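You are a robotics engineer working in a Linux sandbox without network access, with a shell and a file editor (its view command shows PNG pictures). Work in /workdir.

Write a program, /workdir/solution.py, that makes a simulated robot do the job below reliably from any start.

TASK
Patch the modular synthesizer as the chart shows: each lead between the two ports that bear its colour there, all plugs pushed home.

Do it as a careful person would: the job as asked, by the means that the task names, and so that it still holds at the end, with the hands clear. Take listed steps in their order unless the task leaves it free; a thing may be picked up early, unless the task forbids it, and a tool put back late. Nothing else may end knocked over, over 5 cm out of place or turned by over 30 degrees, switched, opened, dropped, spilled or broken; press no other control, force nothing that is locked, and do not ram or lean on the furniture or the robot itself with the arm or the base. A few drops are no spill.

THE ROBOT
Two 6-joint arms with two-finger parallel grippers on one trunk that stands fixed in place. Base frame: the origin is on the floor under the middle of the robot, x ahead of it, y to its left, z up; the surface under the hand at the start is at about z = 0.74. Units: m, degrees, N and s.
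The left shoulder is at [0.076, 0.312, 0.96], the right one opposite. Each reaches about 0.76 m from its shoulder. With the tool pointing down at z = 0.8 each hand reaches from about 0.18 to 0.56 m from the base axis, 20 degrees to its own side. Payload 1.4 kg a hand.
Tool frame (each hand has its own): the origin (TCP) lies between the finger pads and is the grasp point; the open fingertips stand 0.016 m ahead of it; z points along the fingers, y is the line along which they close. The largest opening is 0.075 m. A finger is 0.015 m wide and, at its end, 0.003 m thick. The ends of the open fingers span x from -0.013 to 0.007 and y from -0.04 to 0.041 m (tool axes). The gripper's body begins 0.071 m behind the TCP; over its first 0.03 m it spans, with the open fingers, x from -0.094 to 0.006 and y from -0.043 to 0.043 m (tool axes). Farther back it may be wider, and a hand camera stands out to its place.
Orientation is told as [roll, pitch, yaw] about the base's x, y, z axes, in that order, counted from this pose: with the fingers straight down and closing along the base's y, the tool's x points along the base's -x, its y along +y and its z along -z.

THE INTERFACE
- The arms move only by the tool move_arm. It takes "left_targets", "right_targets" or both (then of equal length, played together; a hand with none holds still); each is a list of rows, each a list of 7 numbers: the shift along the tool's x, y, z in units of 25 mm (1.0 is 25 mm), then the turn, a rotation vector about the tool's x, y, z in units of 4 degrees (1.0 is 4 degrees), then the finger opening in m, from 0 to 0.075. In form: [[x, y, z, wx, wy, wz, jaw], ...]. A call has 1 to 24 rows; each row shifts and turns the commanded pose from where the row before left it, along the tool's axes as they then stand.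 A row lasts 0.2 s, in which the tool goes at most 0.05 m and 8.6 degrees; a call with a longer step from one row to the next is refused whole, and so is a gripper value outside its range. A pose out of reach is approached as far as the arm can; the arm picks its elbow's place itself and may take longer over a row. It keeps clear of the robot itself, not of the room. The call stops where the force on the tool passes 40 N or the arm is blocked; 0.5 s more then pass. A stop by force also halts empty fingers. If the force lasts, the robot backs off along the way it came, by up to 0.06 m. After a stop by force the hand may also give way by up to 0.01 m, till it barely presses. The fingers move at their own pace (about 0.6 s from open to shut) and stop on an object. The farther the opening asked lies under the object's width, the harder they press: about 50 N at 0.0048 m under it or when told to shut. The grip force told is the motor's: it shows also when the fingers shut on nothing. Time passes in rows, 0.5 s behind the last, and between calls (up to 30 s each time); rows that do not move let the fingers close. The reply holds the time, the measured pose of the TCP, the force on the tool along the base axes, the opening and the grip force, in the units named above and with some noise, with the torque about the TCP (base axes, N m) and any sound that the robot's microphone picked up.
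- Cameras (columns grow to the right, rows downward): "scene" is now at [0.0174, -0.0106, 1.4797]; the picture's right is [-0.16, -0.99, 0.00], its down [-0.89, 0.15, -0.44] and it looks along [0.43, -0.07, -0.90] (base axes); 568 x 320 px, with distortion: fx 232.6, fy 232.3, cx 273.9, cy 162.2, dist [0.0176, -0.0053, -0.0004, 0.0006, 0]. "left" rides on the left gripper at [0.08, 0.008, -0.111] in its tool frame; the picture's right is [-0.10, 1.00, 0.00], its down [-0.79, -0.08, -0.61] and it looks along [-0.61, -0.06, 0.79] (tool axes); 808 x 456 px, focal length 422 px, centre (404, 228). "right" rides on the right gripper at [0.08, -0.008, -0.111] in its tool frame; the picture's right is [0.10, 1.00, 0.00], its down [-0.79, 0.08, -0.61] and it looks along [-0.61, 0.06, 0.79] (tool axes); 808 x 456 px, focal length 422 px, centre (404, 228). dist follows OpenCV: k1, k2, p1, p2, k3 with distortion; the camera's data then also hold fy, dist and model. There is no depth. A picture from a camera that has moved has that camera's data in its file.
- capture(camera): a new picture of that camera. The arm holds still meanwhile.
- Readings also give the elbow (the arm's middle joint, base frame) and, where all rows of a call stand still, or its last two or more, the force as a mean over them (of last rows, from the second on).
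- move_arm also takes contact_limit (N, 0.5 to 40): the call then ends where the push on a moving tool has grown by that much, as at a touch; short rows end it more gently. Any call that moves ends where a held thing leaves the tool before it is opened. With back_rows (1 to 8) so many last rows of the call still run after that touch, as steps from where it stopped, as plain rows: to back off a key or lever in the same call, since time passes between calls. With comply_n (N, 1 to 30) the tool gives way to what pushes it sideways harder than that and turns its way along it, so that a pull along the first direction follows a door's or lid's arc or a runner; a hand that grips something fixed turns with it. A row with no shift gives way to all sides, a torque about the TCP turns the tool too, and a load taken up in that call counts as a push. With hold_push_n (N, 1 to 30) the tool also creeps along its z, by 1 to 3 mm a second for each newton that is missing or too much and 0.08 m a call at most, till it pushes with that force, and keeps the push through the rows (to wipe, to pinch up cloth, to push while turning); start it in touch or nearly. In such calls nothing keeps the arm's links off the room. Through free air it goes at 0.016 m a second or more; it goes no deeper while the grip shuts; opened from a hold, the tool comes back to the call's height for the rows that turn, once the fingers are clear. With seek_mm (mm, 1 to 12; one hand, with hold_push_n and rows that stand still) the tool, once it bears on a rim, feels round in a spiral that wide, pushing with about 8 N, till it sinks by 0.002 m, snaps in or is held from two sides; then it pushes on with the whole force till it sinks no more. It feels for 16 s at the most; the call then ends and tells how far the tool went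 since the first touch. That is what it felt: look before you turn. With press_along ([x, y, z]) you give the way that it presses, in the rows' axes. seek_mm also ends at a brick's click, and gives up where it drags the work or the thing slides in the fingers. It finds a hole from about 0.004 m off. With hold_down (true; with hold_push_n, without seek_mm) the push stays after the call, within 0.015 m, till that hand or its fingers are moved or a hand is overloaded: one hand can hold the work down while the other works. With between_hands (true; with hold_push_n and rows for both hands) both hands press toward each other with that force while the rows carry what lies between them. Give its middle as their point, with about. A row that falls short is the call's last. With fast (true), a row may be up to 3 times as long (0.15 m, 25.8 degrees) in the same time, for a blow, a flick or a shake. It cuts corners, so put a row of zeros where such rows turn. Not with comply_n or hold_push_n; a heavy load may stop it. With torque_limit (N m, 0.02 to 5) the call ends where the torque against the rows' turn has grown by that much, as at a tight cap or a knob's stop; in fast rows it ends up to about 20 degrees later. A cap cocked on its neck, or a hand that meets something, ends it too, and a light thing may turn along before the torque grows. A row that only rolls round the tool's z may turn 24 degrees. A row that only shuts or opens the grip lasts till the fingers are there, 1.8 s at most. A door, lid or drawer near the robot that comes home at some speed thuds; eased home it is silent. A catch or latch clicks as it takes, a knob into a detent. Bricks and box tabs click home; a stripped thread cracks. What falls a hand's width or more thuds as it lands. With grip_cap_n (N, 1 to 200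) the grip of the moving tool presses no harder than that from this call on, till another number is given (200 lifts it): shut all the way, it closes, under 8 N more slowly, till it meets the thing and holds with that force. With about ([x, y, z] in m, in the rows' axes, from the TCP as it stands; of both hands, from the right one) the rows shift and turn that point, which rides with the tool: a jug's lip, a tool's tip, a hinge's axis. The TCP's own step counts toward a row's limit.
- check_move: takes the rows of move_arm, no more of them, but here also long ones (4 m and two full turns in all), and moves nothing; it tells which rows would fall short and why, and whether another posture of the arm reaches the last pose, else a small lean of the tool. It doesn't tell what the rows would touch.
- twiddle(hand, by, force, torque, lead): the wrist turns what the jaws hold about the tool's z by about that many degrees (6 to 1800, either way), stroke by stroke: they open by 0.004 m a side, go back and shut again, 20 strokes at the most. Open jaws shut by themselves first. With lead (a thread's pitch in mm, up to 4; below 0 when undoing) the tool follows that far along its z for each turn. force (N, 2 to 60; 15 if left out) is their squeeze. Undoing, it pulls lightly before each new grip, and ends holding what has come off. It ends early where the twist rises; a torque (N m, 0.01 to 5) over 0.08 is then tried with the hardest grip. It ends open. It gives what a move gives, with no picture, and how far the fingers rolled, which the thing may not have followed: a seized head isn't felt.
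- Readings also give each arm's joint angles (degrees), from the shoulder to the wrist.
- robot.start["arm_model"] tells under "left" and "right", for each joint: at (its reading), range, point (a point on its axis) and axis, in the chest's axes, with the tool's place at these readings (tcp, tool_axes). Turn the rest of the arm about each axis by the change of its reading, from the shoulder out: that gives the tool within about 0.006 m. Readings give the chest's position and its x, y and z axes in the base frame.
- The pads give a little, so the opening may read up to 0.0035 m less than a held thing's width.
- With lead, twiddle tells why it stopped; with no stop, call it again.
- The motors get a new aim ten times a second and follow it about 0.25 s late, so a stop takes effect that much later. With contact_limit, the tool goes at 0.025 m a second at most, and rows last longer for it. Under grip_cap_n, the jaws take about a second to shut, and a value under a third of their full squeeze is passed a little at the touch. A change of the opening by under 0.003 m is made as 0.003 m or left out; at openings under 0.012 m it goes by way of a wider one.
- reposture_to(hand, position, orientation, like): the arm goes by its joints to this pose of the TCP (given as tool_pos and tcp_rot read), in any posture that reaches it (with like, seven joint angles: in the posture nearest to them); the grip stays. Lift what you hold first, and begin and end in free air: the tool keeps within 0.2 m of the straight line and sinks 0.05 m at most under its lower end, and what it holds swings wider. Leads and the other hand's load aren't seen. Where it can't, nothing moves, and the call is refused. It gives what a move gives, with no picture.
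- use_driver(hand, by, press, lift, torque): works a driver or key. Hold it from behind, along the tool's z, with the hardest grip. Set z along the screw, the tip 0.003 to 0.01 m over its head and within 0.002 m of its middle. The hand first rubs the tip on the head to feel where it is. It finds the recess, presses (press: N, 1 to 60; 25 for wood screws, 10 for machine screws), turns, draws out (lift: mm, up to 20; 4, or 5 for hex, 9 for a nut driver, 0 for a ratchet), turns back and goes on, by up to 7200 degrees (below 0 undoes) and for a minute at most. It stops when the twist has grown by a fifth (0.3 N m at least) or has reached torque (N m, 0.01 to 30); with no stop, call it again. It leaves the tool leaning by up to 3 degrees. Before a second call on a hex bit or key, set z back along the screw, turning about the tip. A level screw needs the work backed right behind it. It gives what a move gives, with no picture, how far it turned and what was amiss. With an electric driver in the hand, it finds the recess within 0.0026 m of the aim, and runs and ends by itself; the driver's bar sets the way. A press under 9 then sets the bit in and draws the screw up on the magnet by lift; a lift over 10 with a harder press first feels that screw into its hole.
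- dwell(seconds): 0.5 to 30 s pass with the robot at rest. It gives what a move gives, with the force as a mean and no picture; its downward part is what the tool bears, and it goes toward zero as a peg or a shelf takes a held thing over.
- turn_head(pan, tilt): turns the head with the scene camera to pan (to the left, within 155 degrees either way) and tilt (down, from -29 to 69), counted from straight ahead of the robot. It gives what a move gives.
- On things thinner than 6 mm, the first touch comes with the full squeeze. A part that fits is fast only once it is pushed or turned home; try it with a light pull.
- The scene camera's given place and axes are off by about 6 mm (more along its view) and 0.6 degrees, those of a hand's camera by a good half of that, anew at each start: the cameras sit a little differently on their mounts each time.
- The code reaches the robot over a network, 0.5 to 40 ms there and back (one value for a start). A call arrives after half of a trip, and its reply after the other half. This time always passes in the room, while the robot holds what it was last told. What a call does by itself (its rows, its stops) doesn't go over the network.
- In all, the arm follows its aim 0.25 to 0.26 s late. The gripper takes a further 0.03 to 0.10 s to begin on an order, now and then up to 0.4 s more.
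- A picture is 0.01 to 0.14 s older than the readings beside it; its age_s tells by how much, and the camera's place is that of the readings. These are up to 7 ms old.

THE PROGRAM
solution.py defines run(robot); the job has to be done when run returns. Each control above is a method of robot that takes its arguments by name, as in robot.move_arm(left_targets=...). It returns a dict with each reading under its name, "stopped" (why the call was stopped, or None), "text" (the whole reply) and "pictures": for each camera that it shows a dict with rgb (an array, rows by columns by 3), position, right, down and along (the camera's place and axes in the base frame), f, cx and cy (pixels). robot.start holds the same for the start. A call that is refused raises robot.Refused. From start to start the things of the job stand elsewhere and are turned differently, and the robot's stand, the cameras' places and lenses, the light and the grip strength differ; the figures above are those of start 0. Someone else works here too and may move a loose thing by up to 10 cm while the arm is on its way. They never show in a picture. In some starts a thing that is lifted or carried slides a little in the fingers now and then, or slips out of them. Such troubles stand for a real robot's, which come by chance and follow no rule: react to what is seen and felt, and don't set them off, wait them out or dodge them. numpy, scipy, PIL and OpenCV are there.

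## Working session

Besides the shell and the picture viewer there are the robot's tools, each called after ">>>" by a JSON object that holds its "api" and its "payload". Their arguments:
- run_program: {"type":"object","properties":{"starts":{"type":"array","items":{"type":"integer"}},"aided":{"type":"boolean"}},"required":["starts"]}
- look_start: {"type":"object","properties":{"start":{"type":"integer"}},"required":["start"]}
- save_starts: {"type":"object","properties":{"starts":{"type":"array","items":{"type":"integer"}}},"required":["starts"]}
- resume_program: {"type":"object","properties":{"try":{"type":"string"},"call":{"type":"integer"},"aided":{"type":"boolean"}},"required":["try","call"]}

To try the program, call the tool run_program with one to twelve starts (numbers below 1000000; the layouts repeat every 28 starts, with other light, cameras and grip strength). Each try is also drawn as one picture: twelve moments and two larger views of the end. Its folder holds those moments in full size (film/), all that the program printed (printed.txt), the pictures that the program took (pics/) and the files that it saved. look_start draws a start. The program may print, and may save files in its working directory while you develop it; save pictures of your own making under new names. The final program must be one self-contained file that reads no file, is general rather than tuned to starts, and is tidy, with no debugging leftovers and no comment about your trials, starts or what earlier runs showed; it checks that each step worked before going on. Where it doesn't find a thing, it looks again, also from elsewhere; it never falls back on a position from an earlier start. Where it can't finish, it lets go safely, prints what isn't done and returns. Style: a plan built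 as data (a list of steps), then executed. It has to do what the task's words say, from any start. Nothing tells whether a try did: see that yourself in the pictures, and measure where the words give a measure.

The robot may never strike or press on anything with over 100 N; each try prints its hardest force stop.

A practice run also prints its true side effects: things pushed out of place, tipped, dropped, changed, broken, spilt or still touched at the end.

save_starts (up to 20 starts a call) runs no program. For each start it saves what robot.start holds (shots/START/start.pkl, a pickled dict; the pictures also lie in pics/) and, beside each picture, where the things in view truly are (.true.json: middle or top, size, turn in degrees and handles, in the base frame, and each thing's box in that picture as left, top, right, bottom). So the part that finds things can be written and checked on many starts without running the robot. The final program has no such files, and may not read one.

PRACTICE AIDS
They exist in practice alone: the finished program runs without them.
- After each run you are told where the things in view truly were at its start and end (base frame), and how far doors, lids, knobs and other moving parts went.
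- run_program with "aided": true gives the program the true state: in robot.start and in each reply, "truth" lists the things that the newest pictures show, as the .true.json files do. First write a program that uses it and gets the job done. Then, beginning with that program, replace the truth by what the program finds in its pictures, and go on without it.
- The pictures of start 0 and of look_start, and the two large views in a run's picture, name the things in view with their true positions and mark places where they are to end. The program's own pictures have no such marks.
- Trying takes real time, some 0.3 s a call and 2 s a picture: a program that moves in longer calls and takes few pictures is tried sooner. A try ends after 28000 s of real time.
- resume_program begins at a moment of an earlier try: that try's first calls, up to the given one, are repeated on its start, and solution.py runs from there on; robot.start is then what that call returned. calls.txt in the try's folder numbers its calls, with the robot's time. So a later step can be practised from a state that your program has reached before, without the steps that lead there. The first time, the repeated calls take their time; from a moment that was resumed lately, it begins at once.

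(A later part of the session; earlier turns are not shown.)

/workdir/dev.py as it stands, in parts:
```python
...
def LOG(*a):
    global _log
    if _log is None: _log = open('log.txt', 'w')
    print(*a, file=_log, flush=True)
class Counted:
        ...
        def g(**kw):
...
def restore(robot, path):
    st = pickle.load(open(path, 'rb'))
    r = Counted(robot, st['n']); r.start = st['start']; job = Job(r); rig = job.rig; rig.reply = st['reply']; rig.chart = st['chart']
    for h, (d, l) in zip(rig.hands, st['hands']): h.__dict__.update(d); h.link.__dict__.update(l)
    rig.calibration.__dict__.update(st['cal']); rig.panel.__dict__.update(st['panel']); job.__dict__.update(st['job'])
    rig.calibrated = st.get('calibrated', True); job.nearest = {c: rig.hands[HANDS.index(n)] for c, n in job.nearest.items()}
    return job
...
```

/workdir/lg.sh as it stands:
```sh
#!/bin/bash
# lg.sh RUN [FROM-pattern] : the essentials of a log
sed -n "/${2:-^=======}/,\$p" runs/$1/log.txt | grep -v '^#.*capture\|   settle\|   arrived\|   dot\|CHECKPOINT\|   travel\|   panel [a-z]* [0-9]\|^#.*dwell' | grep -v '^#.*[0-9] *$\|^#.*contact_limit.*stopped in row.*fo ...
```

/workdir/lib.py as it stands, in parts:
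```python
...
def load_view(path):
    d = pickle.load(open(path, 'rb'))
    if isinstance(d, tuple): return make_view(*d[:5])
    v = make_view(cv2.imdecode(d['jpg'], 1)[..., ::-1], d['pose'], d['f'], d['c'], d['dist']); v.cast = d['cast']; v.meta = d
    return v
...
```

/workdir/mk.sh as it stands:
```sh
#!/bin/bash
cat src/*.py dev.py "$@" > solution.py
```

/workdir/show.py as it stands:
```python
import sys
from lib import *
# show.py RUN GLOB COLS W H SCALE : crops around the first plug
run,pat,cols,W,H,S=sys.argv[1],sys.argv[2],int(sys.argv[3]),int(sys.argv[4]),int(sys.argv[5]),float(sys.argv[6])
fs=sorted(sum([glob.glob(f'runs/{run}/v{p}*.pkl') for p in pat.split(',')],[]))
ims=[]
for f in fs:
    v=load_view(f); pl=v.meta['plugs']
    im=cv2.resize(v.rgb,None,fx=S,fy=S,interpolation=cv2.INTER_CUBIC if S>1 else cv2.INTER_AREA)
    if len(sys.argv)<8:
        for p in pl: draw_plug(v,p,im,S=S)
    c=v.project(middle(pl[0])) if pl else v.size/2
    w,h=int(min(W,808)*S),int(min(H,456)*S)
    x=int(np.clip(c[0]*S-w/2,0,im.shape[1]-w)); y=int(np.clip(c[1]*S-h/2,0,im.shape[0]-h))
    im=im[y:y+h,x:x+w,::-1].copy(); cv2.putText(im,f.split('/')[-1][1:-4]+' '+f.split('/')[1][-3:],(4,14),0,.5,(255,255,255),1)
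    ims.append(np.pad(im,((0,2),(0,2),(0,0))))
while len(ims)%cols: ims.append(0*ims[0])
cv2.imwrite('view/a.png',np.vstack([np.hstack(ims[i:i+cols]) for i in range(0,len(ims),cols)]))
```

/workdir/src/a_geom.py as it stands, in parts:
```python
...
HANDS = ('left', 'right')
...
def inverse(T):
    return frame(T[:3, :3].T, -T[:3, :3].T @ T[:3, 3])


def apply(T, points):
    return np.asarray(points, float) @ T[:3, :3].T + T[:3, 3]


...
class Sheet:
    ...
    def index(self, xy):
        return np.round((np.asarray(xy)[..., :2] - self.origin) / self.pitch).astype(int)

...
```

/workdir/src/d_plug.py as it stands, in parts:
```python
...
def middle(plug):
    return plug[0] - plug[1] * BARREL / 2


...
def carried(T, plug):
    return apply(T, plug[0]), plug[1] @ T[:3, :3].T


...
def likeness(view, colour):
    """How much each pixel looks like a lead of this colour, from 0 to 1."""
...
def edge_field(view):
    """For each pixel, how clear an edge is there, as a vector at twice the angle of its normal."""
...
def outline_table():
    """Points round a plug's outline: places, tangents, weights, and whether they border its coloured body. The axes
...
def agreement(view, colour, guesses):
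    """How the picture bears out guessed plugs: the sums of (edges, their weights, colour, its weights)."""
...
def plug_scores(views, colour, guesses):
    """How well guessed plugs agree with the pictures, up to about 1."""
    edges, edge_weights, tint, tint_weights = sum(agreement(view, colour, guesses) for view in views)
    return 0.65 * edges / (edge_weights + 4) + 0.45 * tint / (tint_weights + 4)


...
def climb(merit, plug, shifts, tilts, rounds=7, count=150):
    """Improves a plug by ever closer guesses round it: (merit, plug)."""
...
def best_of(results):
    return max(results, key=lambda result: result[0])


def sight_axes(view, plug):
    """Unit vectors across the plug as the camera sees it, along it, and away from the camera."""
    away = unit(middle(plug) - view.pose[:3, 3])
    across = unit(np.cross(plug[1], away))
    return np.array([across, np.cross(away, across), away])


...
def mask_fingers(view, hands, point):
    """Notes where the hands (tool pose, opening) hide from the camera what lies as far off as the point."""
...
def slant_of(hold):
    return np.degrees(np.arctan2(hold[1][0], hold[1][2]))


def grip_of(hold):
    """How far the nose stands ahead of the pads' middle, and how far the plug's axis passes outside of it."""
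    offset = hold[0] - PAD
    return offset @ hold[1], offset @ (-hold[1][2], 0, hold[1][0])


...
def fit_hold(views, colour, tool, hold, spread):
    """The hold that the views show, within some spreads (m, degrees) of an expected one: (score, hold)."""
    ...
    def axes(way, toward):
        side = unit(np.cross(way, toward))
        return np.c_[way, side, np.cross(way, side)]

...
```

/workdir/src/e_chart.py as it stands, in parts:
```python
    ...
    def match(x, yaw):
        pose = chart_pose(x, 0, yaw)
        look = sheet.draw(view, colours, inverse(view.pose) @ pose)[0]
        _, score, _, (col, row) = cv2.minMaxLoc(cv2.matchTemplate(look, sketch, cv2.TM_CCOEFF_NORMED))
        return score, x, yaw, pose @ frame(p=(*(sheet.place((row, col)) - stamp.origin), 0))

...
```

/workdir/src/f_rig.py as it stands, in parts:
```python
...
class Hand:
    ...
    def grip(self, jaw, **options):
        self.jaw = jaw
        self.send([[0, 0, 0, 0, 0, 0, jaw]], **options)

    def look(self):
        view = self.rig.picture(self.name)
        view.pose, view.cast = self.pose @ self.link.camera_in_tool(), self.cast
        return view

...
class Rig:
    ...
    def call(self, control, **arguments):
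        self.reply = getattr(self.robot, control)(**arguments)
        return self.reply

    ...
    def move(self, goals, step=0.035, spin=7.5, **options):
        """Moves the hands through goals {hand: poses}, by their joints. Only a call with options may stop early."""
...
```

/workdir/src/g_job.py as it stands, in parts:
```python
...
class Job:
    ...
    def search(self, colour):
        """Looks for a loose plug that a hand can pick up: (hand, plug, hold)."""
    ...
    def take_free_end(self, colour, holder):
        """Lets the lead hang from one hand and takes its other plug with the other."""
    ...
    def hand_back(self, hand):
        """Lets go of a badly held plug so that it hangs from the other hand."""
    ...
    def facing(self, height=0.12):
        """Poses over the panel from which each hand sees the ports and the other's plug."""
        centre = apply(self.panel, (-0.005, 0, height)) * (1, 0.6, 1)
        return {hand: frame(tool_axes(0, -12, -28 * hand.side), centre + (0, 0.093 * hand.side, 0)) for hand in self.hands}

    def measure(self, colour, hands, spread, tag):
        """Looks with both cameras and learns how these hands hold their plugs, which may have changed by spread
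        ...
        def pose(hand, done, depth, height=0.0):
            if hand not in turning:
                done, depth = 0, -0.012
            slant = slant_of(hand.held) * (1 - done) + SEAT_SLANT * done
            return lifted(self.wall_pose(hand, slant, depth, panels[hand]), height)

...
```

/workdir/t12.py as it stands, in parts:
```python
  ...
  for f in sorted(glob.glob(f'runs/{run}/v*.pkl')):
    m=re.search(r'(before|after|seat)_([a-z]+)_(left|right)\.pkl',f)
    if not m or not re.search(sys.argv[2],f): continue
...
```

```bash
cd /workdir && cat > holds.py <<'EOF'
import sys,re
for run in sys.argv[1:]:
    print('---',run)
    L=[l.strip() for l in open(f'runs/{run}/log.txt')]
    out=''
    for l in L:
        if l.startswith('======='): 
            if out: print(out[:330])
            out=l[8:11]+' '
        elif l.startswith('hanging'):
            m=re.findall(r'\[([^\]]*)\]',l); last='H%s(%s) '%(l.split()[1],','.join('%.0f'%float(x) for x in m[2].split()))
        elif l.startswith('CHECKPOINT taken'): out+=last
        elif l.startswith('hold'):
            m=re.match(r'hold (.)\w+ (\S+) \[[^\]]*\] (\S+) \[([^\]]*)\]',l); out+='%s%.0f/%s '%(m[1].upper(),float(m[3]),','.join('%.0f'%float(x) for x in m[4].split()))+('?' if float(m[2])<.45 else '')
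        elif l.startswith('nose') and 'True' in l: out+='* '
        elif l.startswith('nose') and 'False' in l: out+='.'
        elif l.startswith('CHECKPOINT wall'): out+='W '
        elif l.startswith('TROUBLE'): out+='!! '
    print(out[:330])
EOF
python holds.py 035_start{0,5,8,13}
```

```text
--- 035_start0
red H0.69(1,4,-1) L56/14,1 R66/16,-8 W L21/14,2 R26/11,-4 L22/14,2 ..* R25/11,-5 * 
ora H0.77(1,3,5) L56/14,1 R60/13,-6 W L19/14,1 R34/11,-2 W L20/14,1 R25/11,-0 L20/15,2 * R24/11,-1 * 
yel H0.7(-2,-3,3) L60/14,0 R57/14,1 W L36/15,5 R22/14,1 W L24/16,4 R22/14,1 L25/15,4 * R22/14,1 * 
gre H0.77(2,-3,2) L61/16,-7 R57/15,-0 W L31/13,-5 R21/15,0 L31/13,-5 * R20/15,-0 * 
blu H0.76(3,2,2) L56/12,1 R64/15,-8 W L26/12,2 R30/10,-5 L29/12,3 * R29/10,-5 * 
pur H0.74(1,-4,1) L65/16,-9 R57/14,1 H0.71(2,-3,1) L60/14,-6 R56/15,1 W L33/12,-4 R24/15,3 L33/11,-4 * R24/16,3 * 
whi H0.64(2,2,5) L65/16,-1 R56/13,0 W L29/14,-0 R28/13,2 L28/14,-0 * R28/14,2 * 
--- 035_start5
red H0.73(-1,3,1) L56/14,1 R63/14,-8 W L26/14,2 R32/9,-7 H0.69(-2,5,3) L25/14,2 R46/15,-7 W L25/14,2 R30/13,-7 L25/14,2 * R30/12,-7 * 
ora H0.68(-5,3,-0) L57/15,0 R60/12,-9 H0.67(3,1,2) L57/15,0 R56/14,-7 W L24/16,2 R41/13,-4 W L23/15,2 R30/11,-4 L23/16,2 * R30/11,-5 * 
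yel H0.68(3,-5,0) L61/16,-7 R55/12,0 W L35/13,-4 R26/12,0 W L31/12,-3 R26/12,0 L30/13,-3 .L30/12,-3 * R27/12,1 ..* 
gre H0.73(3,1,3) L60/14,-8 R56/14,1 W L35/11,-6 R28/14,2 W L32/10,-6 R29/14,2 L32/10,-6 * R29/14,2 * 
blu H0.65(3,-4,-1) L55/14,1 R67/15,-8 W L28/14,2 R29/10,-7 H0.48(6,-1,-1) L28/15,2 R39/9,-12 H0.52(2,-4,-3) L29/15,3 R41/11,-12 H0.46(2,-2,-1) L29/15,3 R40/10,-12 H0.47(4,-2,-1) L28/15,2 R41/8,-12 H0.52(4,-3,-2) L29/15,2 R41/10,-12 H0.48(5,-3,-0) 
--- 035_start8
red H0.68(3,5,-3) L56/14,2 R61/11,-2 W L25/16,3 R37/10,-1 W L25/16,3 R33/10,-0 H0.63(-1,4,10) L25/16,3 R39/17,-3 W L25/16,3 R26/17,-2 L25/16,3 * R27/17,-2 * 
ora H0.71(-0,6,1) L57/14,1 R59/13,-6 W L25/15,2 R38/12,-3 W L26/15,3 R31/11,-2 L26/15,3 * R31/11,-2 * 
yel H0.73(-1,-3,2) L60/15,-6 R56/12,1 W L31/13,-1 R19/13,1 L30/13,-2 * R20/13,1 ..* 
gre H0.79(-3,-1,3) L62/12,-4 R56/13,1 W L38/10,-2 R22/13,2 W L32/10,-1 R22/13,2 L32/10,-1 * R22/14,2 * 
blu H0.73(2,-2,6) L56/14,2 R66/15,-8 W L22/16,3 R33/11,-5 L23/15,3 * R34/12,-5 * 
pur H0.75(2,-3,2) L63/16,-8 R56/14,1 W L29/13,-4 R26/15,2 L29/13,-4 * R26/15,2 .R26/14,2 * 
whi H0.66(4,2,2) L65/15,-2 R58/14,1 W L21/13,-1 R27/14,2 L20/13,-2 * R27/14,2 * 
--- 035_start13
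red H0.7(1,6,1) L56/13,1 R60/16,-7 W L22/13,1 R33/13,-3 L23/13,2 * R32/14,-3 * 
ora H0.64(-1,3,5) L58/16,1 R61/16,-8 W L23/17,3 R32/12,-6 L23/17,3 * R32/12,-6 * 
yel H0.68(0,-2,-0) L62/15,-6 R57/14,0 W L35/12,-3 R20/15,0 W L31/12,-2 R23/14,1 L30/12,-2 * R24/14,2 * 
gre H0.72(1,-0,4) L61/16,-7 R56/13,0 W L36/13,-4 R28/13,1 W L32/13,-4 R28/13,1 L30/9,-10 ?.L30/9,-11 .L28/9,-10 .L29/10,-9 .!! L33/13,-4 R29/13,2 W L31/13,-3 R30/13,1 L31/13,-4 * R30/13,2 * 
blu H0.61(6,-2,-2) L56/15,1 R64/12,-11 H0.64(4,2,-3) L56/15,1 R59/16,-9 H0.61(5,2,-1) L56/15,2 R55/13,-8 W L23/15,1 R31/10,-7 H0.47(2,-1,5) L24/15,2 R44/11,-10 H0.5(5,0,1) L24/15,2 R41/11,-9 H0.57(7,2,-2) L25/15,2 R38/11,-11 !! 
```

```bash
cd /workdir && cat > t13.py <<'EOF'
from lib import *
import re
rows=[]
for run in sorted(glob.glob('runs/035_start*')):
    n=0; L=[l.strip() for l in open(run+'/log.txt')]; last=None; want=None
    for l in L:
        m=re.match(r'#(\d+) capture (\w+)',l)
        if m: n=int(m[1]); cam=m[2]
        if l.startswith('hanging'): last=(n,cam)
        if l.startswith('CHECKPOINT taken'): want=last
        m=re.match(r'hold (\w+) (\S+) \[([^\]]*)\] (\S+) \[([^\]]*)\]',l)
        if m and want and m[1]==want[1]:
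            f=glob.glob(f'{run}/v{want[0]:04d}_hang*.pkl')[0]; rows.append((f,want[1],float(m[4]),*map(float,m[5].split()))); want=None
rows=[r for r in rows if r[2]>54]
res=[]
for f,cam,slant,ahead,outside in rows:
    v=load_view(f); colour=f.split('_')[-1][:-4]; plug=v.meta['plugs'][0]; k=HANDS.index(cam)
    mask_fingers(v,[v.meta['tools'][k]],middle(plug)); axes=sight_axes(v,plug); out=[]
    for w in (0.45,0.15,0.0):
        def merit(g):
            e,ew,t,tw=agreement(v,colour,g); return .65*e/(ew+4)+w*t/(tw+4)-0.02*np.linalg.norm((g[1]-plug[1])/.06,axis=1)
        s,p=climb(merit,plug,axes*[[.0005],[.001],[.005]],axes*[[.03],[0],[.05]],12,300)
        out.append((middle(p)-middle(plug))@axes[2]*1000)
    res.append([outside+2,*out]); print(f[10:],np.round(res[-1],1))
res=np.array(res); print((res[:,1:]-res[:,:1]).mean(0),(res[:,1:]-res[:,:1]).std(0))
EOF
python t13.py; python show.py 035_start5 '*hang_blue' 6 200 260 1; 
```

```text
tart0/v0048_hang_red.pkl [-5.9  0.   0.   0. ]
tart0/v0111_hang_orange.pkl [-4.  0.  0.  0.]
tart0/v0182_hang_yellow.pkl [ 2.1 -0.8 -0.8 -0.8]
tart0/v0250_hang_green.pkl [-5.4  0.   0.   0. ]
tart0/v0311_hang_blue.pkl [-5.8 -0.2 -0.2 -0.2]
tart0/v0373_hang_purple.pkl [-6.8 -0.5 -0.3 -0.3]
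tart0/v0391_hang_purple.pkl [-4.5 -0.4 -0.4 -0.4]
tart0/v0451_hang_white.pkl [0.8 0.2 0.2 0.2]
tart13/v0047_hang_red.pkl [-4.8 -0.2 -0.2 -0.2]
tart13/v0106_hang_orange.pkl [-5.9  0.   0.   0. ]
tart13/v0167_hang_yellow.pkl [-4. -0.  0.  0.]
tart13/v0233_hang_green.pkl [-5.2  0.   0.  -0. ]
tart13/v0354_hang_blue.pkl [-9.3 -0.1 -0.1 -0.1]
tart13/v0372_hang_blue.pkl [-7.3 -0.6 -0.7 -0.6]
tart13/v0390_hang_blue.pkl [-5.7 -0.3 -0.2 -0.1]
tart5/v0047_hang_red.pkl [-5.8 -0.  -0.  -0. ]
tart5/v0134_hang_orange.pkl [-6.7 -2.3 -2.2 -2.4]
tart5/v0152_hang_orange.pkl [-5.2 -0.1 -0.1 -0.1]
tart5/v0221_hang_yellow.pkl [-4.6 -0.1 -0.3  3.9]
tart5/v0302_hang_green.pkl [-6.2 -0.1 -0.1 -0.1]
tart5/v0373_hang_blue.pkl [-5.5 -0.4 -0.4 -0.4]
tart8/v0046_hang_red.pkl [-0.5 -0.1 -0.1 -0.1]
tart8/v0145_hang_orange.pkl [-4.   0.3  0.4  0.4]
tart8/v0216_hang_yellow.pkl [-3.8  0.1  0.1  0.1]
tart8/v0277_hang_green.pkl [-2.  -0.1 -0.3 -0.3]
tart8/v0343_hang_blue.pkl [-6.1  0.   0.   0. ]
tart8/v0407_hang_purple.pkl [-5.9 -0.2 -0.  -0. ]
tart8/v0474_hang_white.pkl [ 0.5 -0.1 -0.2 -0.2]
[4.334 4.347 4.494] [2.507 2.525 2.645]
```

```bash
cd /workdir && python show.py 035_start0 '0048_hang,0049_bef,005*_before_red_right,0182_hang,0451_hang,0311_hang' 4 160 200 2; ls runs/035_start0 | grep 'v00[45]'; sed -n '/^#48 /,/^#56 /p' runs/035_start0/log.txt | cut -c1-170
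```

```text
v0044_hang_red.pkl
v0046_hang_red.pkl
v0048_hang_red.pkl
v0056_before_red_left+.pkl
v0056_before_red_left.pkl
v0056_before_red_right+.pkl
v0056_before_red_right.pkl
#48 capture right
   hanging 0.69 [2.2 8.2 7.5] [ 0.02 -0.02 -1.  ] [ 1.2  4.3 -1.3] true d [ 5.7 -8.8 -1.1] tilt 3
   settle [-4.6  0.7 -0.7] 0.0
#49 move_arm t=72.0  R 1 [0.3698, 0.2057, 0.9443] F[1.5, 1.8, 0.0] w0.04/0.0  
   settle [0.1 0.4 1.9] 0.4
#50 move_arm t=72.7  R 1 [0.3698, 0.2058, 0.9448] F[0.0, -0.6, -1.6] w0.04/0.0  
   settle [0.1 0.2 1.4] 0.4
#51 move_arm t=73.5  R 1 [0.3702, 0.2062, 0.9461] F[0.4, 0.0, -2.3] w0.04/0.0  
#52 move_arm t=74.4 {'grip_cap_n': 200} R 1 [0.3703, 0.2063, 0.9469] F[0.0, 0.0, 0.4] w0.0097/50.1  
CHECKPOINT taken 52
#53 move_arm t=78.1  L 15 [0.3165, 0.0827, 0.983] F[-2.3, 2.1, -1.0] w0.0096/49.6 R 15 [0.3192, -0.0921, 0.9742] F[-0.3, 0.9, -1.5] w0.0097/50.3  
   arrived [[2.8, 1.0], [4.3, 0.5]]
#54 move_arm t=79.3  L 3 [0.3173, 0.0808, 0.9143] F[-0.2, -0.1, 1.2] w0.0096/50.3 R 3 [0.3188, -0.0923, 0.9065] F[-0.6, 0.6, 1.2] w0.0097/50.0  
   arrived [[3.3, 0.9], [4.0, 0.5]]
#55 capture left
#56 capture right
```

View /workdir/view/a.png

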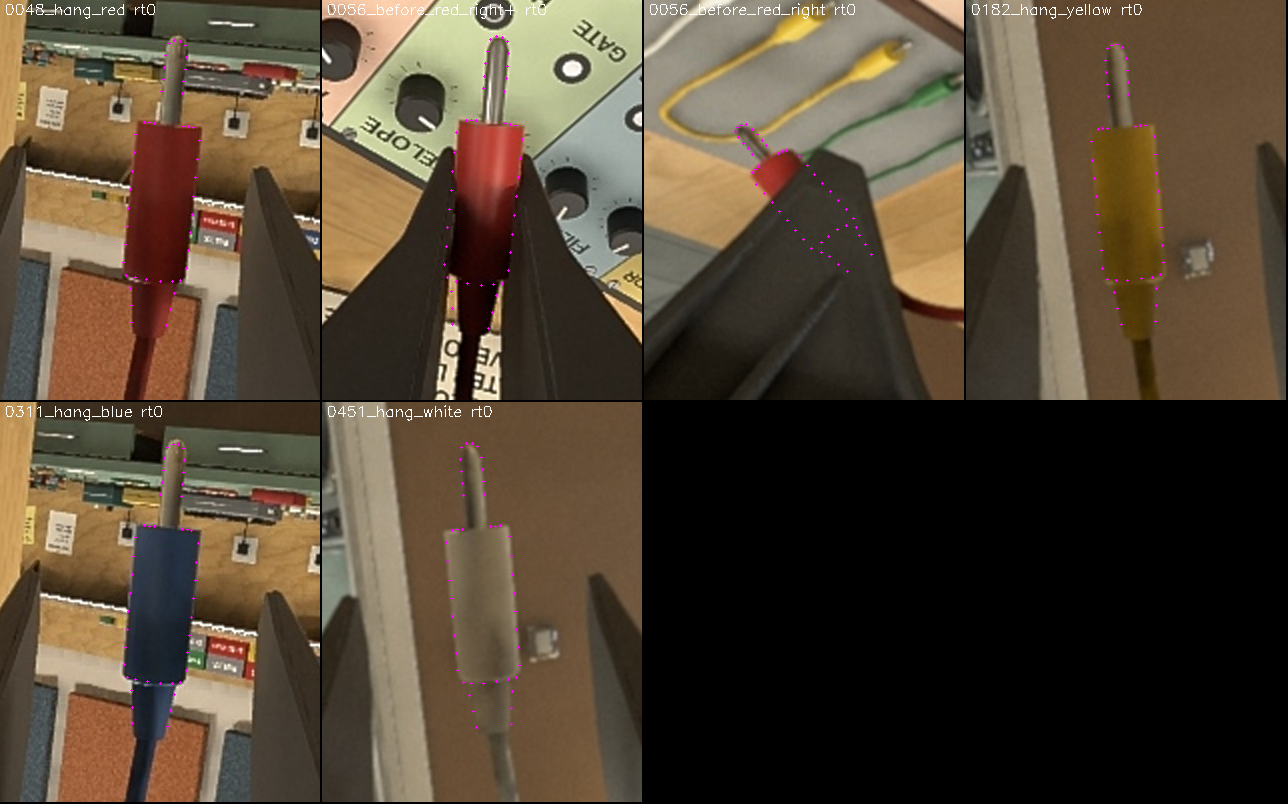

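```bash
cd /workdir && ls runs/035_start0/ck_*picked* runs/035_start5/ck_*picked* && cat > x2.py <<'EOF'

def run(robot):
    global DEEP_PAD
    import glob
    job = restore(robot, '/workdir/runs/035_start0/ck_39_picked.pkl'); rig = job.rig
    close = Job.close_on
    def close_on(self, hand, hold):
        if gentle: hand.grip(0.0, grip_cap_n=4); rig.call('dwell', seconds=0.5)
        close(self, hand, hold)
        v = hand.look(); mask_fingers(v, [(hand.pose, hand.width)], apply(hand.pose, middle(hold)))
        s, h = fit_hold([v], 'red', hand.pose, hold, (0.005, 8))
        LOG('   hold right', round(s, 2), '[]', round(slant_of(h), 1), np.round(np.array(grip_of(h)) * 1000, 1))
    Job.close_on = close_on
    for dz, gentle in ((0, 0), (0, 1), (0.003, 0), (0.003, 1), (0.0055, 0), (0.0055, 1), (0.003, 0), (0.003, 1), (0.0015, 1)):
        DEEP_PAD = np.array([-0.0035, 0.0, 0.010]) + dz * np.array([-0.45, 0, 0.89])
        LOG('======= %d%d' % (dz * 1000, gentle))
        try:
            job.take_free_end('red', job.hands[0])
            rig.move({h: [p] for h, p in job.facing().items()})
            job.measure('red', job.hands[1:], (0.003, 9), 'before')
            job.hand_back(job.hands[1])
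        except Trouble as t: LOG('TROUBLE', t)
EOF
./mk.sh x2.py
```

```text
runs/035_start0/ck_102_picked.pkl
runs/035_start0/ck_173_picked.pkl
runs/035_start0/ck_241_picked.pkl
runs/035_start0/ck_302_picked.pkl
runs/035_start0/ck_362_picked.pkl
runs/035_start0/ck_39_picked.pkl
runs/035_start0/ck_442_picked.pkl
runs/035_start5/ck_125_picked.pkl
runs/035_start5/ck_210_picked.pkl
runs/035_start5/ck_293_picked.pkl
runs/035_start5/ck_364_picked.pkl
runs/035_start5/ck_38_picked.pkl
```

>>> {"api": "resume_program", "payload": {"try": "035_start0", "call": 39, "aided": true}}

```text
start 0: the program ran to its end; ended at 277 s after 183 calls; force stops 0; side effects: red patch b is still touched; picture: runs/036_start0/film.png
truly, at the start (base frame, m): red patch lead middle [0.325, 0.353, 0.751]; red plug middle [0.306, 0.256, 0.754], turned 31.0 degrees; red plug middle [0.344, 0.256, 0.754], turned 89.0 degrees; orange patch lead middle [0.398, 0.353, 0.751]; orange plug middle [0.378, 0.256, 0.754], turned 38.0 degrees; orange plug middle [0.416, 0.256, 0.754], turned 161.0 degrees; yellow patch lead middle [0.36, -0.352, 0.751]; yellow plug middle [0.34, -0.256, 0.754], turned 92.0 degrees; yellow plug middle [0.378, -0.256, 0.754], turned 144.0 degrees; green patch lead middle [0.43, -0.352, 0.751]; green plug middle [0.41, -0.255, 0.754], turned 165.0 degrees; green plug middle [0.448, -0.255, 0.754], turned 21.0 degrees; blue patch lead middle [0.254, 0.353, 0.751]; blue plug middle [0.234, 0.256, 0.754], turned 37.0 degrees; blue plug middle [0.272, 0.256, 0.754], turned 50.0 degrees; purple patch lead middle [0.22, -0.353, 0.751]
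truly, at the end (base frame, m): red patch lead middle [0.386, 0.194, 1.093]; red plug middle [0.376, 0.191, 0.93], turned 146.0 degrees; red plug middle [0.371, 0.146, 1.208], turned -171.0 degrees; orange patch lead middle [0.404, 0.353, 0.751]; orange plug middle [0.378, 0.257, 0.755], turned 15.0 degrees; orange plug middle [0.416, 0.256, 0.755], turned 148.0 degrees; yellow patch lead middle [0.36, -0.352, 0.751]; yellow plug middle [0.34, -0.256, 0.754], turned 92.0 degrees; yellow plug middle [0.378, -0.256, 0.754], turned 144.0 degrees; green patch lead middle [0.43, -0.352, 0.751]; green plug middle [0.41, -0.255, 0.754], turned 165.0 degrees; green plug middle [0.448, -0.255, 0.754], turned 21.0 degrees; blue patch lead middle [0.254, 0.353, 0.751]; blue plug middle [0.234, 0.257, 0.754], turned 106.0 degrees; blue plug middle [0.272, 0.256, 0.755], turned 156.0 degrees; purple patch lead middle [0.22, -0.353, 0.751]
```

```bash
cd /workdir; ls -d runs/036*; python holds.py $(basename runs/036*)
```

```text
runs/036_start0
--- 036_start0
00 R62/15,-7 H0.73(-1,4,1) R63/15,-6 
01 R63/16,-3 H0.74(1,6,-1) R60/16,-7 
30 R61/15,0 H0.75(0,6,-1) R53/14,-5 
31 R56/16,-2 H0.72(5,0,3) R54/15,-6 
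50 R68/16,2 H0.74(-2,-2,1) R52/15,-3 
51 R60/18,4 H0.71(-1,-0,-1) R50/17,-3 
30 R67/13,1 H0.72(5,-0,1) R46/12,-5 
31 R58/14,0 H0.7(6,1,1) R47/13,-4 
11 R64/14,-2 H0.69(4,-2,1) R50/12,-6 
```

```bash
cd /workdir && cat > t14.py <<'EOF'
from lib import *
import re
res=[]
for run in sorted(glob.glob('runs/035_start*')):
  for f in sorted(glob.glob(run+'/v*_before_*.pkl'))[:28]:
    m=re.search(r'before_(\w+)_(left|right)(\+?)\.pkl',f); colour,hand,plus=m.groups()
    if (hand=='right')!=(plus=='+'): continue
    v=load_view(f); plug=v.meta['plugs'][0]; k=HANDS.index(hand)
    tool=v.pose@inverse(v.meta['cams'][k]); hold=carried(inverse(tool),plug)
    if slant_of(hold)<50: continue
    mask_fingers(v,[(tool,0.0097)],middle(plug)); axes=sight_axes(v,plug)
    def merit(g): return plug_scores([v],colour,g)-0.02*np.linalg.norm((g[1]-plug[1])/.06,axis=1)
    s,p=best_of(climb(merit,(plug[0]+axes[2]*d,plug[1]),axes*[[.0005],[.001],[.003]],axes*[[.03],[0],[.05]],10,200) for d in (-.004,0,.004,.008))
    res.append(((middle(p)-middle(plug))@axes[2]*1000, grip_of(hold)[1]*1000)); print(run[-2:],colour[:3],hand[0],np.round(res[-1],1),end='; ')
print(np.mean(res,0),np.std(res,0))
EOF
python t14.py
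```

```text
t0 red l [0.2 0.9]; t0 red r [ 2.1 -7.9]; t0 ora l [2.3 1.2]; t0 ora r [ 1.2 -6. ]; t0 yel l [4.2 0.1]; t0 yel r [3.8 0.6]; t0 gre l [ 3.2 -7.4]; t0 gre r [ 1.3 -0.1]; t0 blu l [1.4 1.1]; t0 blu r [ 2.  -7.8]; t0 pur l [ 2.9 -8.8]; t0 pur r [-0.1  1. ]; t0 pur l [ 2.4 -6.5]; t0 pur r [3.9 0.9]; 13 red l [4.7 1.1]; 13 red r [ 2.9 -6.8]; 13 ora l [4.4 1.3]; 13 ora r [ 4.8 -7.9]; 13 yel l [ 2.6 -6. ]; 13 yel r [5.7 0.4]; 13 gre l [ 1.9 -7.2]; 13 gre r [5.4 0.4]; 13 blu l [3.7 1.3]; 13 blu r [  5.6 -11.3]; 13 blu l [0.6 1.3]; 13 blu r [ 0.7 -9.3]; t5 red l [4.2 0.9]; t5 red r [ 4.2 -7.8]; t5 ora l [1.8 0.5]; t5 ora r [ 4.6 -8.7]; t5 ora l [1.6 0.5]; t5 ora r [ 4.7 -7.2]; t5 yel l [ 1.9 -6.6]; t5 yel r [4.9 0.2]; t5 gre l [ 1.3 -8.2]; t5 gre r [4.8 0.7]; t5 blu l [4.7 1.4]; t5 blu r [ 5.2 -7.5]; t8 red l [3.9 1.7]; t8 red r [ 4.8 -2.5]; t8 ora l [4.2 1.3]; t8 ora r [ 1.5 -6. ]; t8 yel l [ 0.8 -5.8]; t8 yel r [4.3 0.7]; t8 gre l [ 4.1 -4. ]; t8 gre r [4.7 0.8]; t8 blu l [2.6 2.5]; t8 blu r [ 1.4 -8.1]; t8 pur l [ 4.3 -7.9]; t8 pur r [1. 1.]; [ 3.11  -2.992] [1.615 4.252]
```

```bash
cd /workdir && cat > t15.py <<'EOF'
import lib,re
from lib import *
cases=[]
for run in sorted(glob.glob('runs/035_start*')):
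  for f in sorted(glob.glob(run+'/v*_before_*[th].pkl'))[:8]+sorted(glob.glob(run+'/v*_seat_*[th].pkl'))[:4]:
    colour,hand=re.search(r'_([a-z]+)_(left|right)\.pkl',f).groups()
    vs=[load_view(f),load_view(f[:-4]+'+.pkl')]; plug=vs[0].meta['plugs'][0]
    tools=[(v.pose@inverse(v.meta['cams'][k]),0.0097) for k,v in enumerate(vs)]
    for v in vs: mask_fingers(v,tools,middle(plug)); likeness(v,colour); edge_field(v); v.rgb=v.gray=None
    cases.append((vs,colour,plug))
def test(P,B,R):
    lib.PIN,lib.BARREL,lib.RADIUS=P,B,R; lib.PLACES,lib.TANGENTS,lib.WEIGHTS,lib.ON_BODY=lib.outline_table()
    return np.mean([climb(lambda g:plug_scores(vs,c,g),p,np.eye(3)*.0005,np.eye(3)*.015,8,120)[0] for vs,c,p in cases])
for P in (.0132,.0136,.014,.0144): print('P',P,round(test(P,.026,.0055),4))
for B in (.0248,.0252,.0256,.026,.0264): print('B',B,round(test(.014,B,.0055),4))
for R in (.0051,.0053,.0054,.0055,.0056): print('R',R,round(test(.014,.026,R),4))
EOF
python t15.py
```

```text
P 0.0132 0.6701
P 0.0136 0.6852
P 0.014 0.6869
P 0.0144 0.6767
B 0.0248 0.6903
B 0.0252 0.6915
B 0.0256 0.6896
B 0.026 0.6869
B 0.0264 0.6783
R 0.0051 0.6877
R 0.0053 0.6899
R 0.0054 0.689
R 0.0055 0.6869
R 0.0056 0.6841
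```

```bash
cd /workdir && sed -i 's/^PIN, BARREL, RADIUS, PIN_RADIUS = .*/PIN, BARREL, RADIUS, PIN_RADIUS = 0.0138, 0.0252, 0.0053, 0.00175/' src/d_plug.py && python t14.py | tail -c 60; ./lg.sh 035_start13 '======= green' 150 | sed -n '11,75p'
```

```text
 -7.9]; t8 pur r [-3.6  1. ]; [-0.657 -2.992] [1.54  4.252]
   hold left 0.67 [13.7 -0.5 13.5] 61.2 [16.2 -7.2] tilt 48.4 true d [-4.8 -0.1 -1.3] tilt 50
   hold right 0.63 [ 6.4  0.3 19.6] 55.6 [12.9  0.4] tilt 44.2 true d [-1.5 -1.2 -0.8] tilt 45
   short [7.3 3.2]
   short [ 4.1 -0.5]
   short [ 1.3 -0.6]
   hold left 0.69 [ 7.4 -0.4 20.2] 36.3 [13.3 -4.3] tilt 23.8 true d [-4.   0.2 -2.1] tilt 24
   hold right 0.72 [ 1.3  0.1 23.9] 27.9 [13.   0.9] tilt 16.7 true d [ 1.2 -2.1 -2.7] tilt 20
   short [4.2]
   short [2.5]
   short [1.2]
   hold left 0.68 [ 6.3 -0.2 20.7] 32.5 [12.8 -4. ] tilt 19.7 true d [-4.4 -0.7 -1.7] tilt 20
   hold right 0.7 [ 1.4  0.1 23.6] 27.7 [12.8  0.6] tilt 16.4 true d [ 0.9 -1.5 -2.7] tilt 19
   hold left 0.42 [ 9.2  0.2 14.7] 30.2 [  9. -10.] tilt 2.7 true d [ 2.6 -3.6 -6.4] tilt 0
   tip - port [-3.1  1.5 15. ] [ 0.04 -0.02 -1.  ]
   nose 17.6 [-0.2  0.4  3.6]
#266 t=377.2 PUSH L 4 [0.336, 0.0522, 0.8212] F[0.2, -2.6, 8.4] w0.0097/52.9  ['the left tool went since the first touch: [0.0004, -0.0017, -0.0006]']
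   nose 16.2 False
   hold left 0.49 [ 9.9  0.1 14.2] 30.4 [  8.9 -10.9] tilt 3.7 true d [ 2.3 -4.4 -6. ] tilt 6
   tip - port [-11.   14.5   4.1] [-0.03  0.06 -1.  ]
   nose 17.8 [ 13.7 -14.    3.8]
#276 t=402.8 PUSH L 4 [0.3502, 0.0386, 0.8214] F[-1.5, 2.4, 9.5] w0.0097/52.6  ['the left tool went since the first touch: [0.0, 0.0001, -0.0002]']
   nose 16.7 False
   hold left 0.52 [ 8.9 -0.1 15.6] 27.9 [ 9.3 -9.7] tilt 0.1 true d [ 1.1 -3.9 -5.4] tilt 6
   tip - port [-6.5  3.4  3.1] [ 0.  0. -1.]
   nose 17.3 [0.3 0.4 3.3]
#285 t=427.0 PUSH L 4 [0.3361, 0.0525, 0.8222] F[-0.6, 1.0, 10.3] w0.0097/53.3  ['the left tool went since the first touch: [-0.0001, 0.0, 0.0]']
   nose 16.5 False
   hold left 0.5 [ 8.6 -0.1 16.5] 28.9 [10.  -8.9] tilt 1.2 true d [ 0.5 -3.4 -5.3] tilt 6
   tip - port [-0.3  1.2  6.6] [-0.02  0.01 -1.  ]
   nose 16.8 [-0.9 -0.2  2.8]
#292 t=449.8 PUSH L 4 [0.3356, 0.0539, 0.8221] F[-2.7, 1.6, 8.1] w0.0097/52.9  ['the left tool went since the first touch: [-0.0002, 0.0, 0.0]']
   nose 16.3 False
TROUBLE green the plug does not go home
   hold left 0.64 [ 6.5 -0.3 20.6] 33.4 [13. -4.] tilt 21.2 true d [-3.8 -0.3 -2. ] tilt 21
   hold right 0.67 [ 1.  0. 24.] 29.0 [12.9  1.5] tilt 16.8 true d [-1.2 -0.3 -2.9] tilt 19
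   short [3.6]
   short [2.1]
   short [1.1]
   hold left 0.68 [ 5.6 -0.  21.3] 31.2 [13.  -3.4] tilt 19.4 true d [-4.3 -0.2 -1.9] tilt 19
   hold right 0.64 [ 1.3  0.  23.9] 29.9 [13.   1.4] tilt 18.1 true d [ 1.  -1.2 -2.5] tilt 19
   hold left 0.56 [ 5.6 -0.2 21.1] 30.9 [12.7 -3.6] tilt 0.3 true d [-2.8  0.2 -2.2] tilt 0
   tip - port [-0.7  0.3 10.1] [-0.   -0.01 -1.  ]
   nose 5.7 [ 0.8  1.  -8.3]
#315 t=478.9 PUSH L 8 [0.3306, 0.0563, 0.8067] F[-7.9, 7.4, 25.6] w0.0097/52.5  ['heard: snap']
   nose -1.7 True
   hold right 0.69 [ 1.   0.1 24. ] 29.9 [12.9  1.7] tilt 0.4 true d [-0.2 -0.2 -1.9] tilt 1
   tip - port [-1.1  1.6 12.5] [ 0.   -0.01 -1.  ]
   nose 5.5 [ 0.2 -0.2 -8.5]
#324 t=490.0 PUSH R 8 [0.3452, -0.0977, 0.8137] F[-7.7, -4.8, 25.7] w0.0098/53.4  ['heard: snap']
   nose -1.8 True
======= blue
   plug blue 0.64 [0.2785 0.1978 0.752 ] [ 0.13 -0.99 -0.04] true d [33.3  3.8  3. ] tilt 90
   plug blue 0.64 [0.3165 0.2031 0.7517] [ 0.14 -0.99 -0.03] true d [-4.7 -1.5  3.3] tilt 90
   plug blue 0.63 [0.2804 0.1991 0.7537] [ 0.16 -0.99 -0.02] true d [31.4  2.5  1.3] tilt 90
   plug blue 0.61 [0.3183 0.2043 0.7532] [ 0.16 -0.99 -0.05] true d [-6.5 -2.7  1.8] tilt 90
   plug blue 0.64 [0.3183 0.2046 0.7514] [ 0.16 -0.99 -0.04] true d [-6.4 -2.9  3.6] tilt 90
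   plug blue 0.6 [0.2799 0.1995 0.7526] [ 0.12 -0.99 -0.04] true d [31.9  2.1  2.4] tilt 90
   hanging 0.6 [18.6 18.4 -1.3] [ 0.02 -0.1  -0.99] [-45.6   1.  109.2] true d [-9.1 -8.8 -1.1] tilt 5
   hanging 0.66 [18.5  2.  -1.1] [ 0.06 -0.08 -1.  ] [-10.6  -9.6  26.2] true d [-10.5 -12.1  -3.3] tilt 6
   hanging 0.57 [-6.7 -4.6 -2.5] [ 0.03  0.02 -1.  ] [  9.6  15.6 -14.7] true d [-8.8 -2.3 -1.9] tilt 4
   hanging 0.67 [-3.1  5.8  0.7] [ 0.03  0.01 -1.  ] [-10.3   1.3   5.5] true d [ -9.3 -11.8  -5.2] tilt 4
   hanging 0.61 [-3.8  3.3 -1.6] [ 0.01 -0.04 -1.  ] [ 6.1 -2.3 -1.7] true d [ -8.9 -10.   -2.8] tilt 4
   hold left 0.6 [ 7.5  0.  21.5] 55.8 [14.9  1.3] tilt 43.8 true d [-4.7 -0.9 -0.9] tilt 45
   hold right 0.56 [12.2  0.5  7.5] 63.5 [ 12.5 -11.3] tilt 51.4 true d [-0.6 -2.3 -1.8] tilt 54
   hanging 0.71 [  6.7 -15.6  -6.5] [-0.06 -0.08 -0.99] [-13.8 -14.   81.5] true d [-12.5  -8.5  -1.9] tilt 4
```

```bash
cd /workdir && ls runs/035_start13 | grep seat_green | head -8; python show.py 035_start13 '026*seat_green,027*seat_green,031*seat_green' 6 105 150 2
```

```text
v0260_seat_green_left+.pkl
v0260_seat_green_left.pkl
v0270_seat_green_left+.pkl
v0270_seat_green_left.pkl
v0280_seat_green_left+.pkl
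v0280_seat_green_left.pkl
v0289_seat_green_left+.pkl
v0289_seat_green_left.pkl
```

View /workdir/view/a.png

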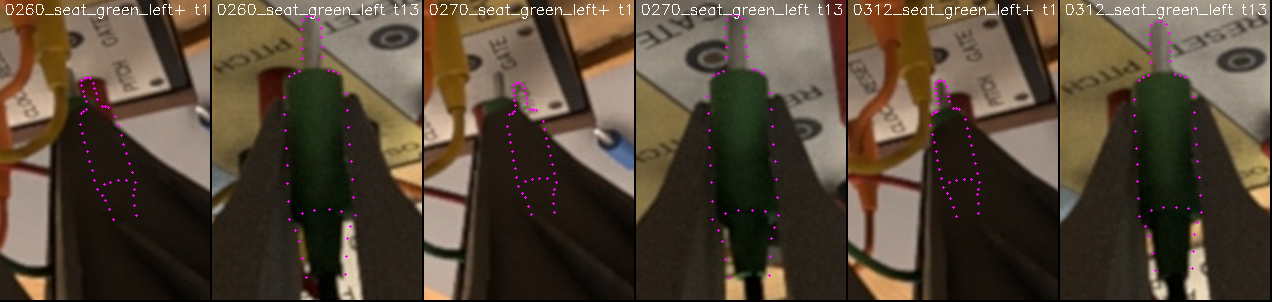

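```bash
cd /workdir && sed -n '/^#260 /,/^#281 /p' runs/035_start13/log.txt | cut -c1-200
```

```text
#260 capture right
   panel left 34 [0.8 0.2]
   panel right 23 [0.6 0. ]
   hold left 0.42 [ 9.2  0.2 14.7] 30.2 [  9. -10.] tilt 2.7 true d [ 2.6 -3.6 -6.4] tilt 0
   tip - port [-3.1  1.5 15. ] [ 0.04 -0.02 -1.  ]
#261 move_arm t=356.6  L 1 [0.3373, 0.05, 0.8243] F[-2.9, 2.1, 1.7] w0.0097/52.9  
   arrived [[2.3, 1.2]]
   settle [-1.3  1.9 -0.1] 1.2
#262 move_arm t=357.4  L 1 [0.3373, 0.0507, 0.8244] F[1.1, -1.4, 0.5] w0.0097/52.7  
   settle [-1.3  1.2 -0.2] 1.2
#263 move_arm t=358.1  L 1 [0.335, 0.0534, 0.8232] F[0.6, -1.9, -1.0] w0.0097/53.3  
   settle [ 0.9 -1.5  1. ] 1.1
#264 move_arm t=358.8  L 1 [0.336, 0.052, 0.8245] F[-0.3, 0.5, -0.4] w0.0097/53.5  
#265 move_arm t=360.1 {'contact_limit': 8} L 11 [0.3353, 0.0521, 0.8228] F[-1.1, -0.2, 3.2] w0.0097/53.5 stopped in row 4 (left hand): the force on the tool changed by as much as was asked; the comman
   nose 17.6 [-0.2  0.4  3.6]
#266 move_arm t=377.2 {'hold_push_n': 20, 'seek_mm': 4} L 4 [0.336, 0.0522, 0.8212] F[0.2, -2.6, 8.4] w0.0097/52.9  ['the left tool went since the first touch: [0.0004, -0.0017, -0.0006]']
   nose 16.2 False
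#267 move_arm t=379.2  L 7 [0.3264, 0.064, 0.8374] F[0.3, 0.0, -3.0] w0.0097/52.5  
#268 move_arm t=380.0  L 1 [0.3267, 0.0653, 0.8225] F[-3.5, 2.9, 5.2] w0.0097/53.0  
   arrived [[17.2, 3.5]]
#269 capture left
#270 capture right
   panel left 31 [0.5 0.2]
   panel right 22 [0.4 0.1]
   hold left 0.49 [ 9.9  0.1 14.2] 30.4 [  8.9 -10.9] tilt 3.7 true d [ 2.3 -4.4 -6. ] tilt 6
   tip - port [-11.   14.5   4.1] [-0.03  0.06 -1.  ]
#271 move_arm t=381.8  L 1 [0.3315, 0.0607, 0.8216] F[-3.8, 3.8, 13.5] w0.0097/53.3  
   arrived [[10.0, 2.7]]
   settle [ 5.3 -8.2  1.9] 2.6
#272 move_arm t=382.6  L 1 [0.3328, 0.0574, 0.8218] F[-6.4, 6.1, 14.0] w0.0097/52.9  
   settle [ 4.  -4.8  1.8] 3.9
#273 move_arm t=383.3  L 1 [0.3335, 0.0564, 0.8221] F[-8.0, 8.0, 12.6] w0.0097/53.2  
   settle [ 3.3 -3.8  1.6] 5.3
#274 move_arm t=384.0  L 1 [0.3446, 0.0453, 0.8251] F[-2.3, 2.6, 0.2] w0.0097/52.5  
#275 move_arm t=385.7 {'contact_limit': 8} L 12 [0.3508, 0.0381, 0.8226] F[-2.0, 2.6, 2.3] w0.0097/53.0 stopped in row 6 (left hand): the force on the tool changed by as much as was asked; the command
   nose 17.8 [ 13.7 -14.    3.8]
#276 move_arm t=402.8 {'hold_push_n': 20, 'seek_mm': 4} L 4 [0.3502, 0.0386, 0.8214] F[-1.5, 2.4, 9.5] w0.0097/52.6  ['the left tool went since the first touch: [0.0, 0.0001, -0.0002]']
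   nose 16.7 False
#277 move_arm t=404.8  L 7 [0.3436, 0.0445, 0.8374] F[0.1, 0.8, -2.0] w0.0097/53.0  
#278 move_arm t=405.5  L 1 [0.3303, 0.0565, 0.8228] F[1.1, -1.4, 5.1] w0.0097/53.2  
   arrived [[9.1, 2.5]]
#279 capture left
#280 capture right
   panel left 32 [1.  0.1]
   panel right 23 [0.4 0.1]
   hold left 0.52 [ 8.9 -0.1 15.6] 27.9 [ 9.3 -9.7] tilt 0.1 true d [ 1.1 -3.9 -5.4] tilt 6
   tip - port [-6.5  3.4  3.1] [ 0.  0. -1.]
   settle [ 6.5 -3.3  1.9] 0.1
#281 move_arm t=407.1  L 1 [0.3318, 0.0559, 0.8226] F[-4.7, 2.8, 4.0] w0.0097/52.7  
```

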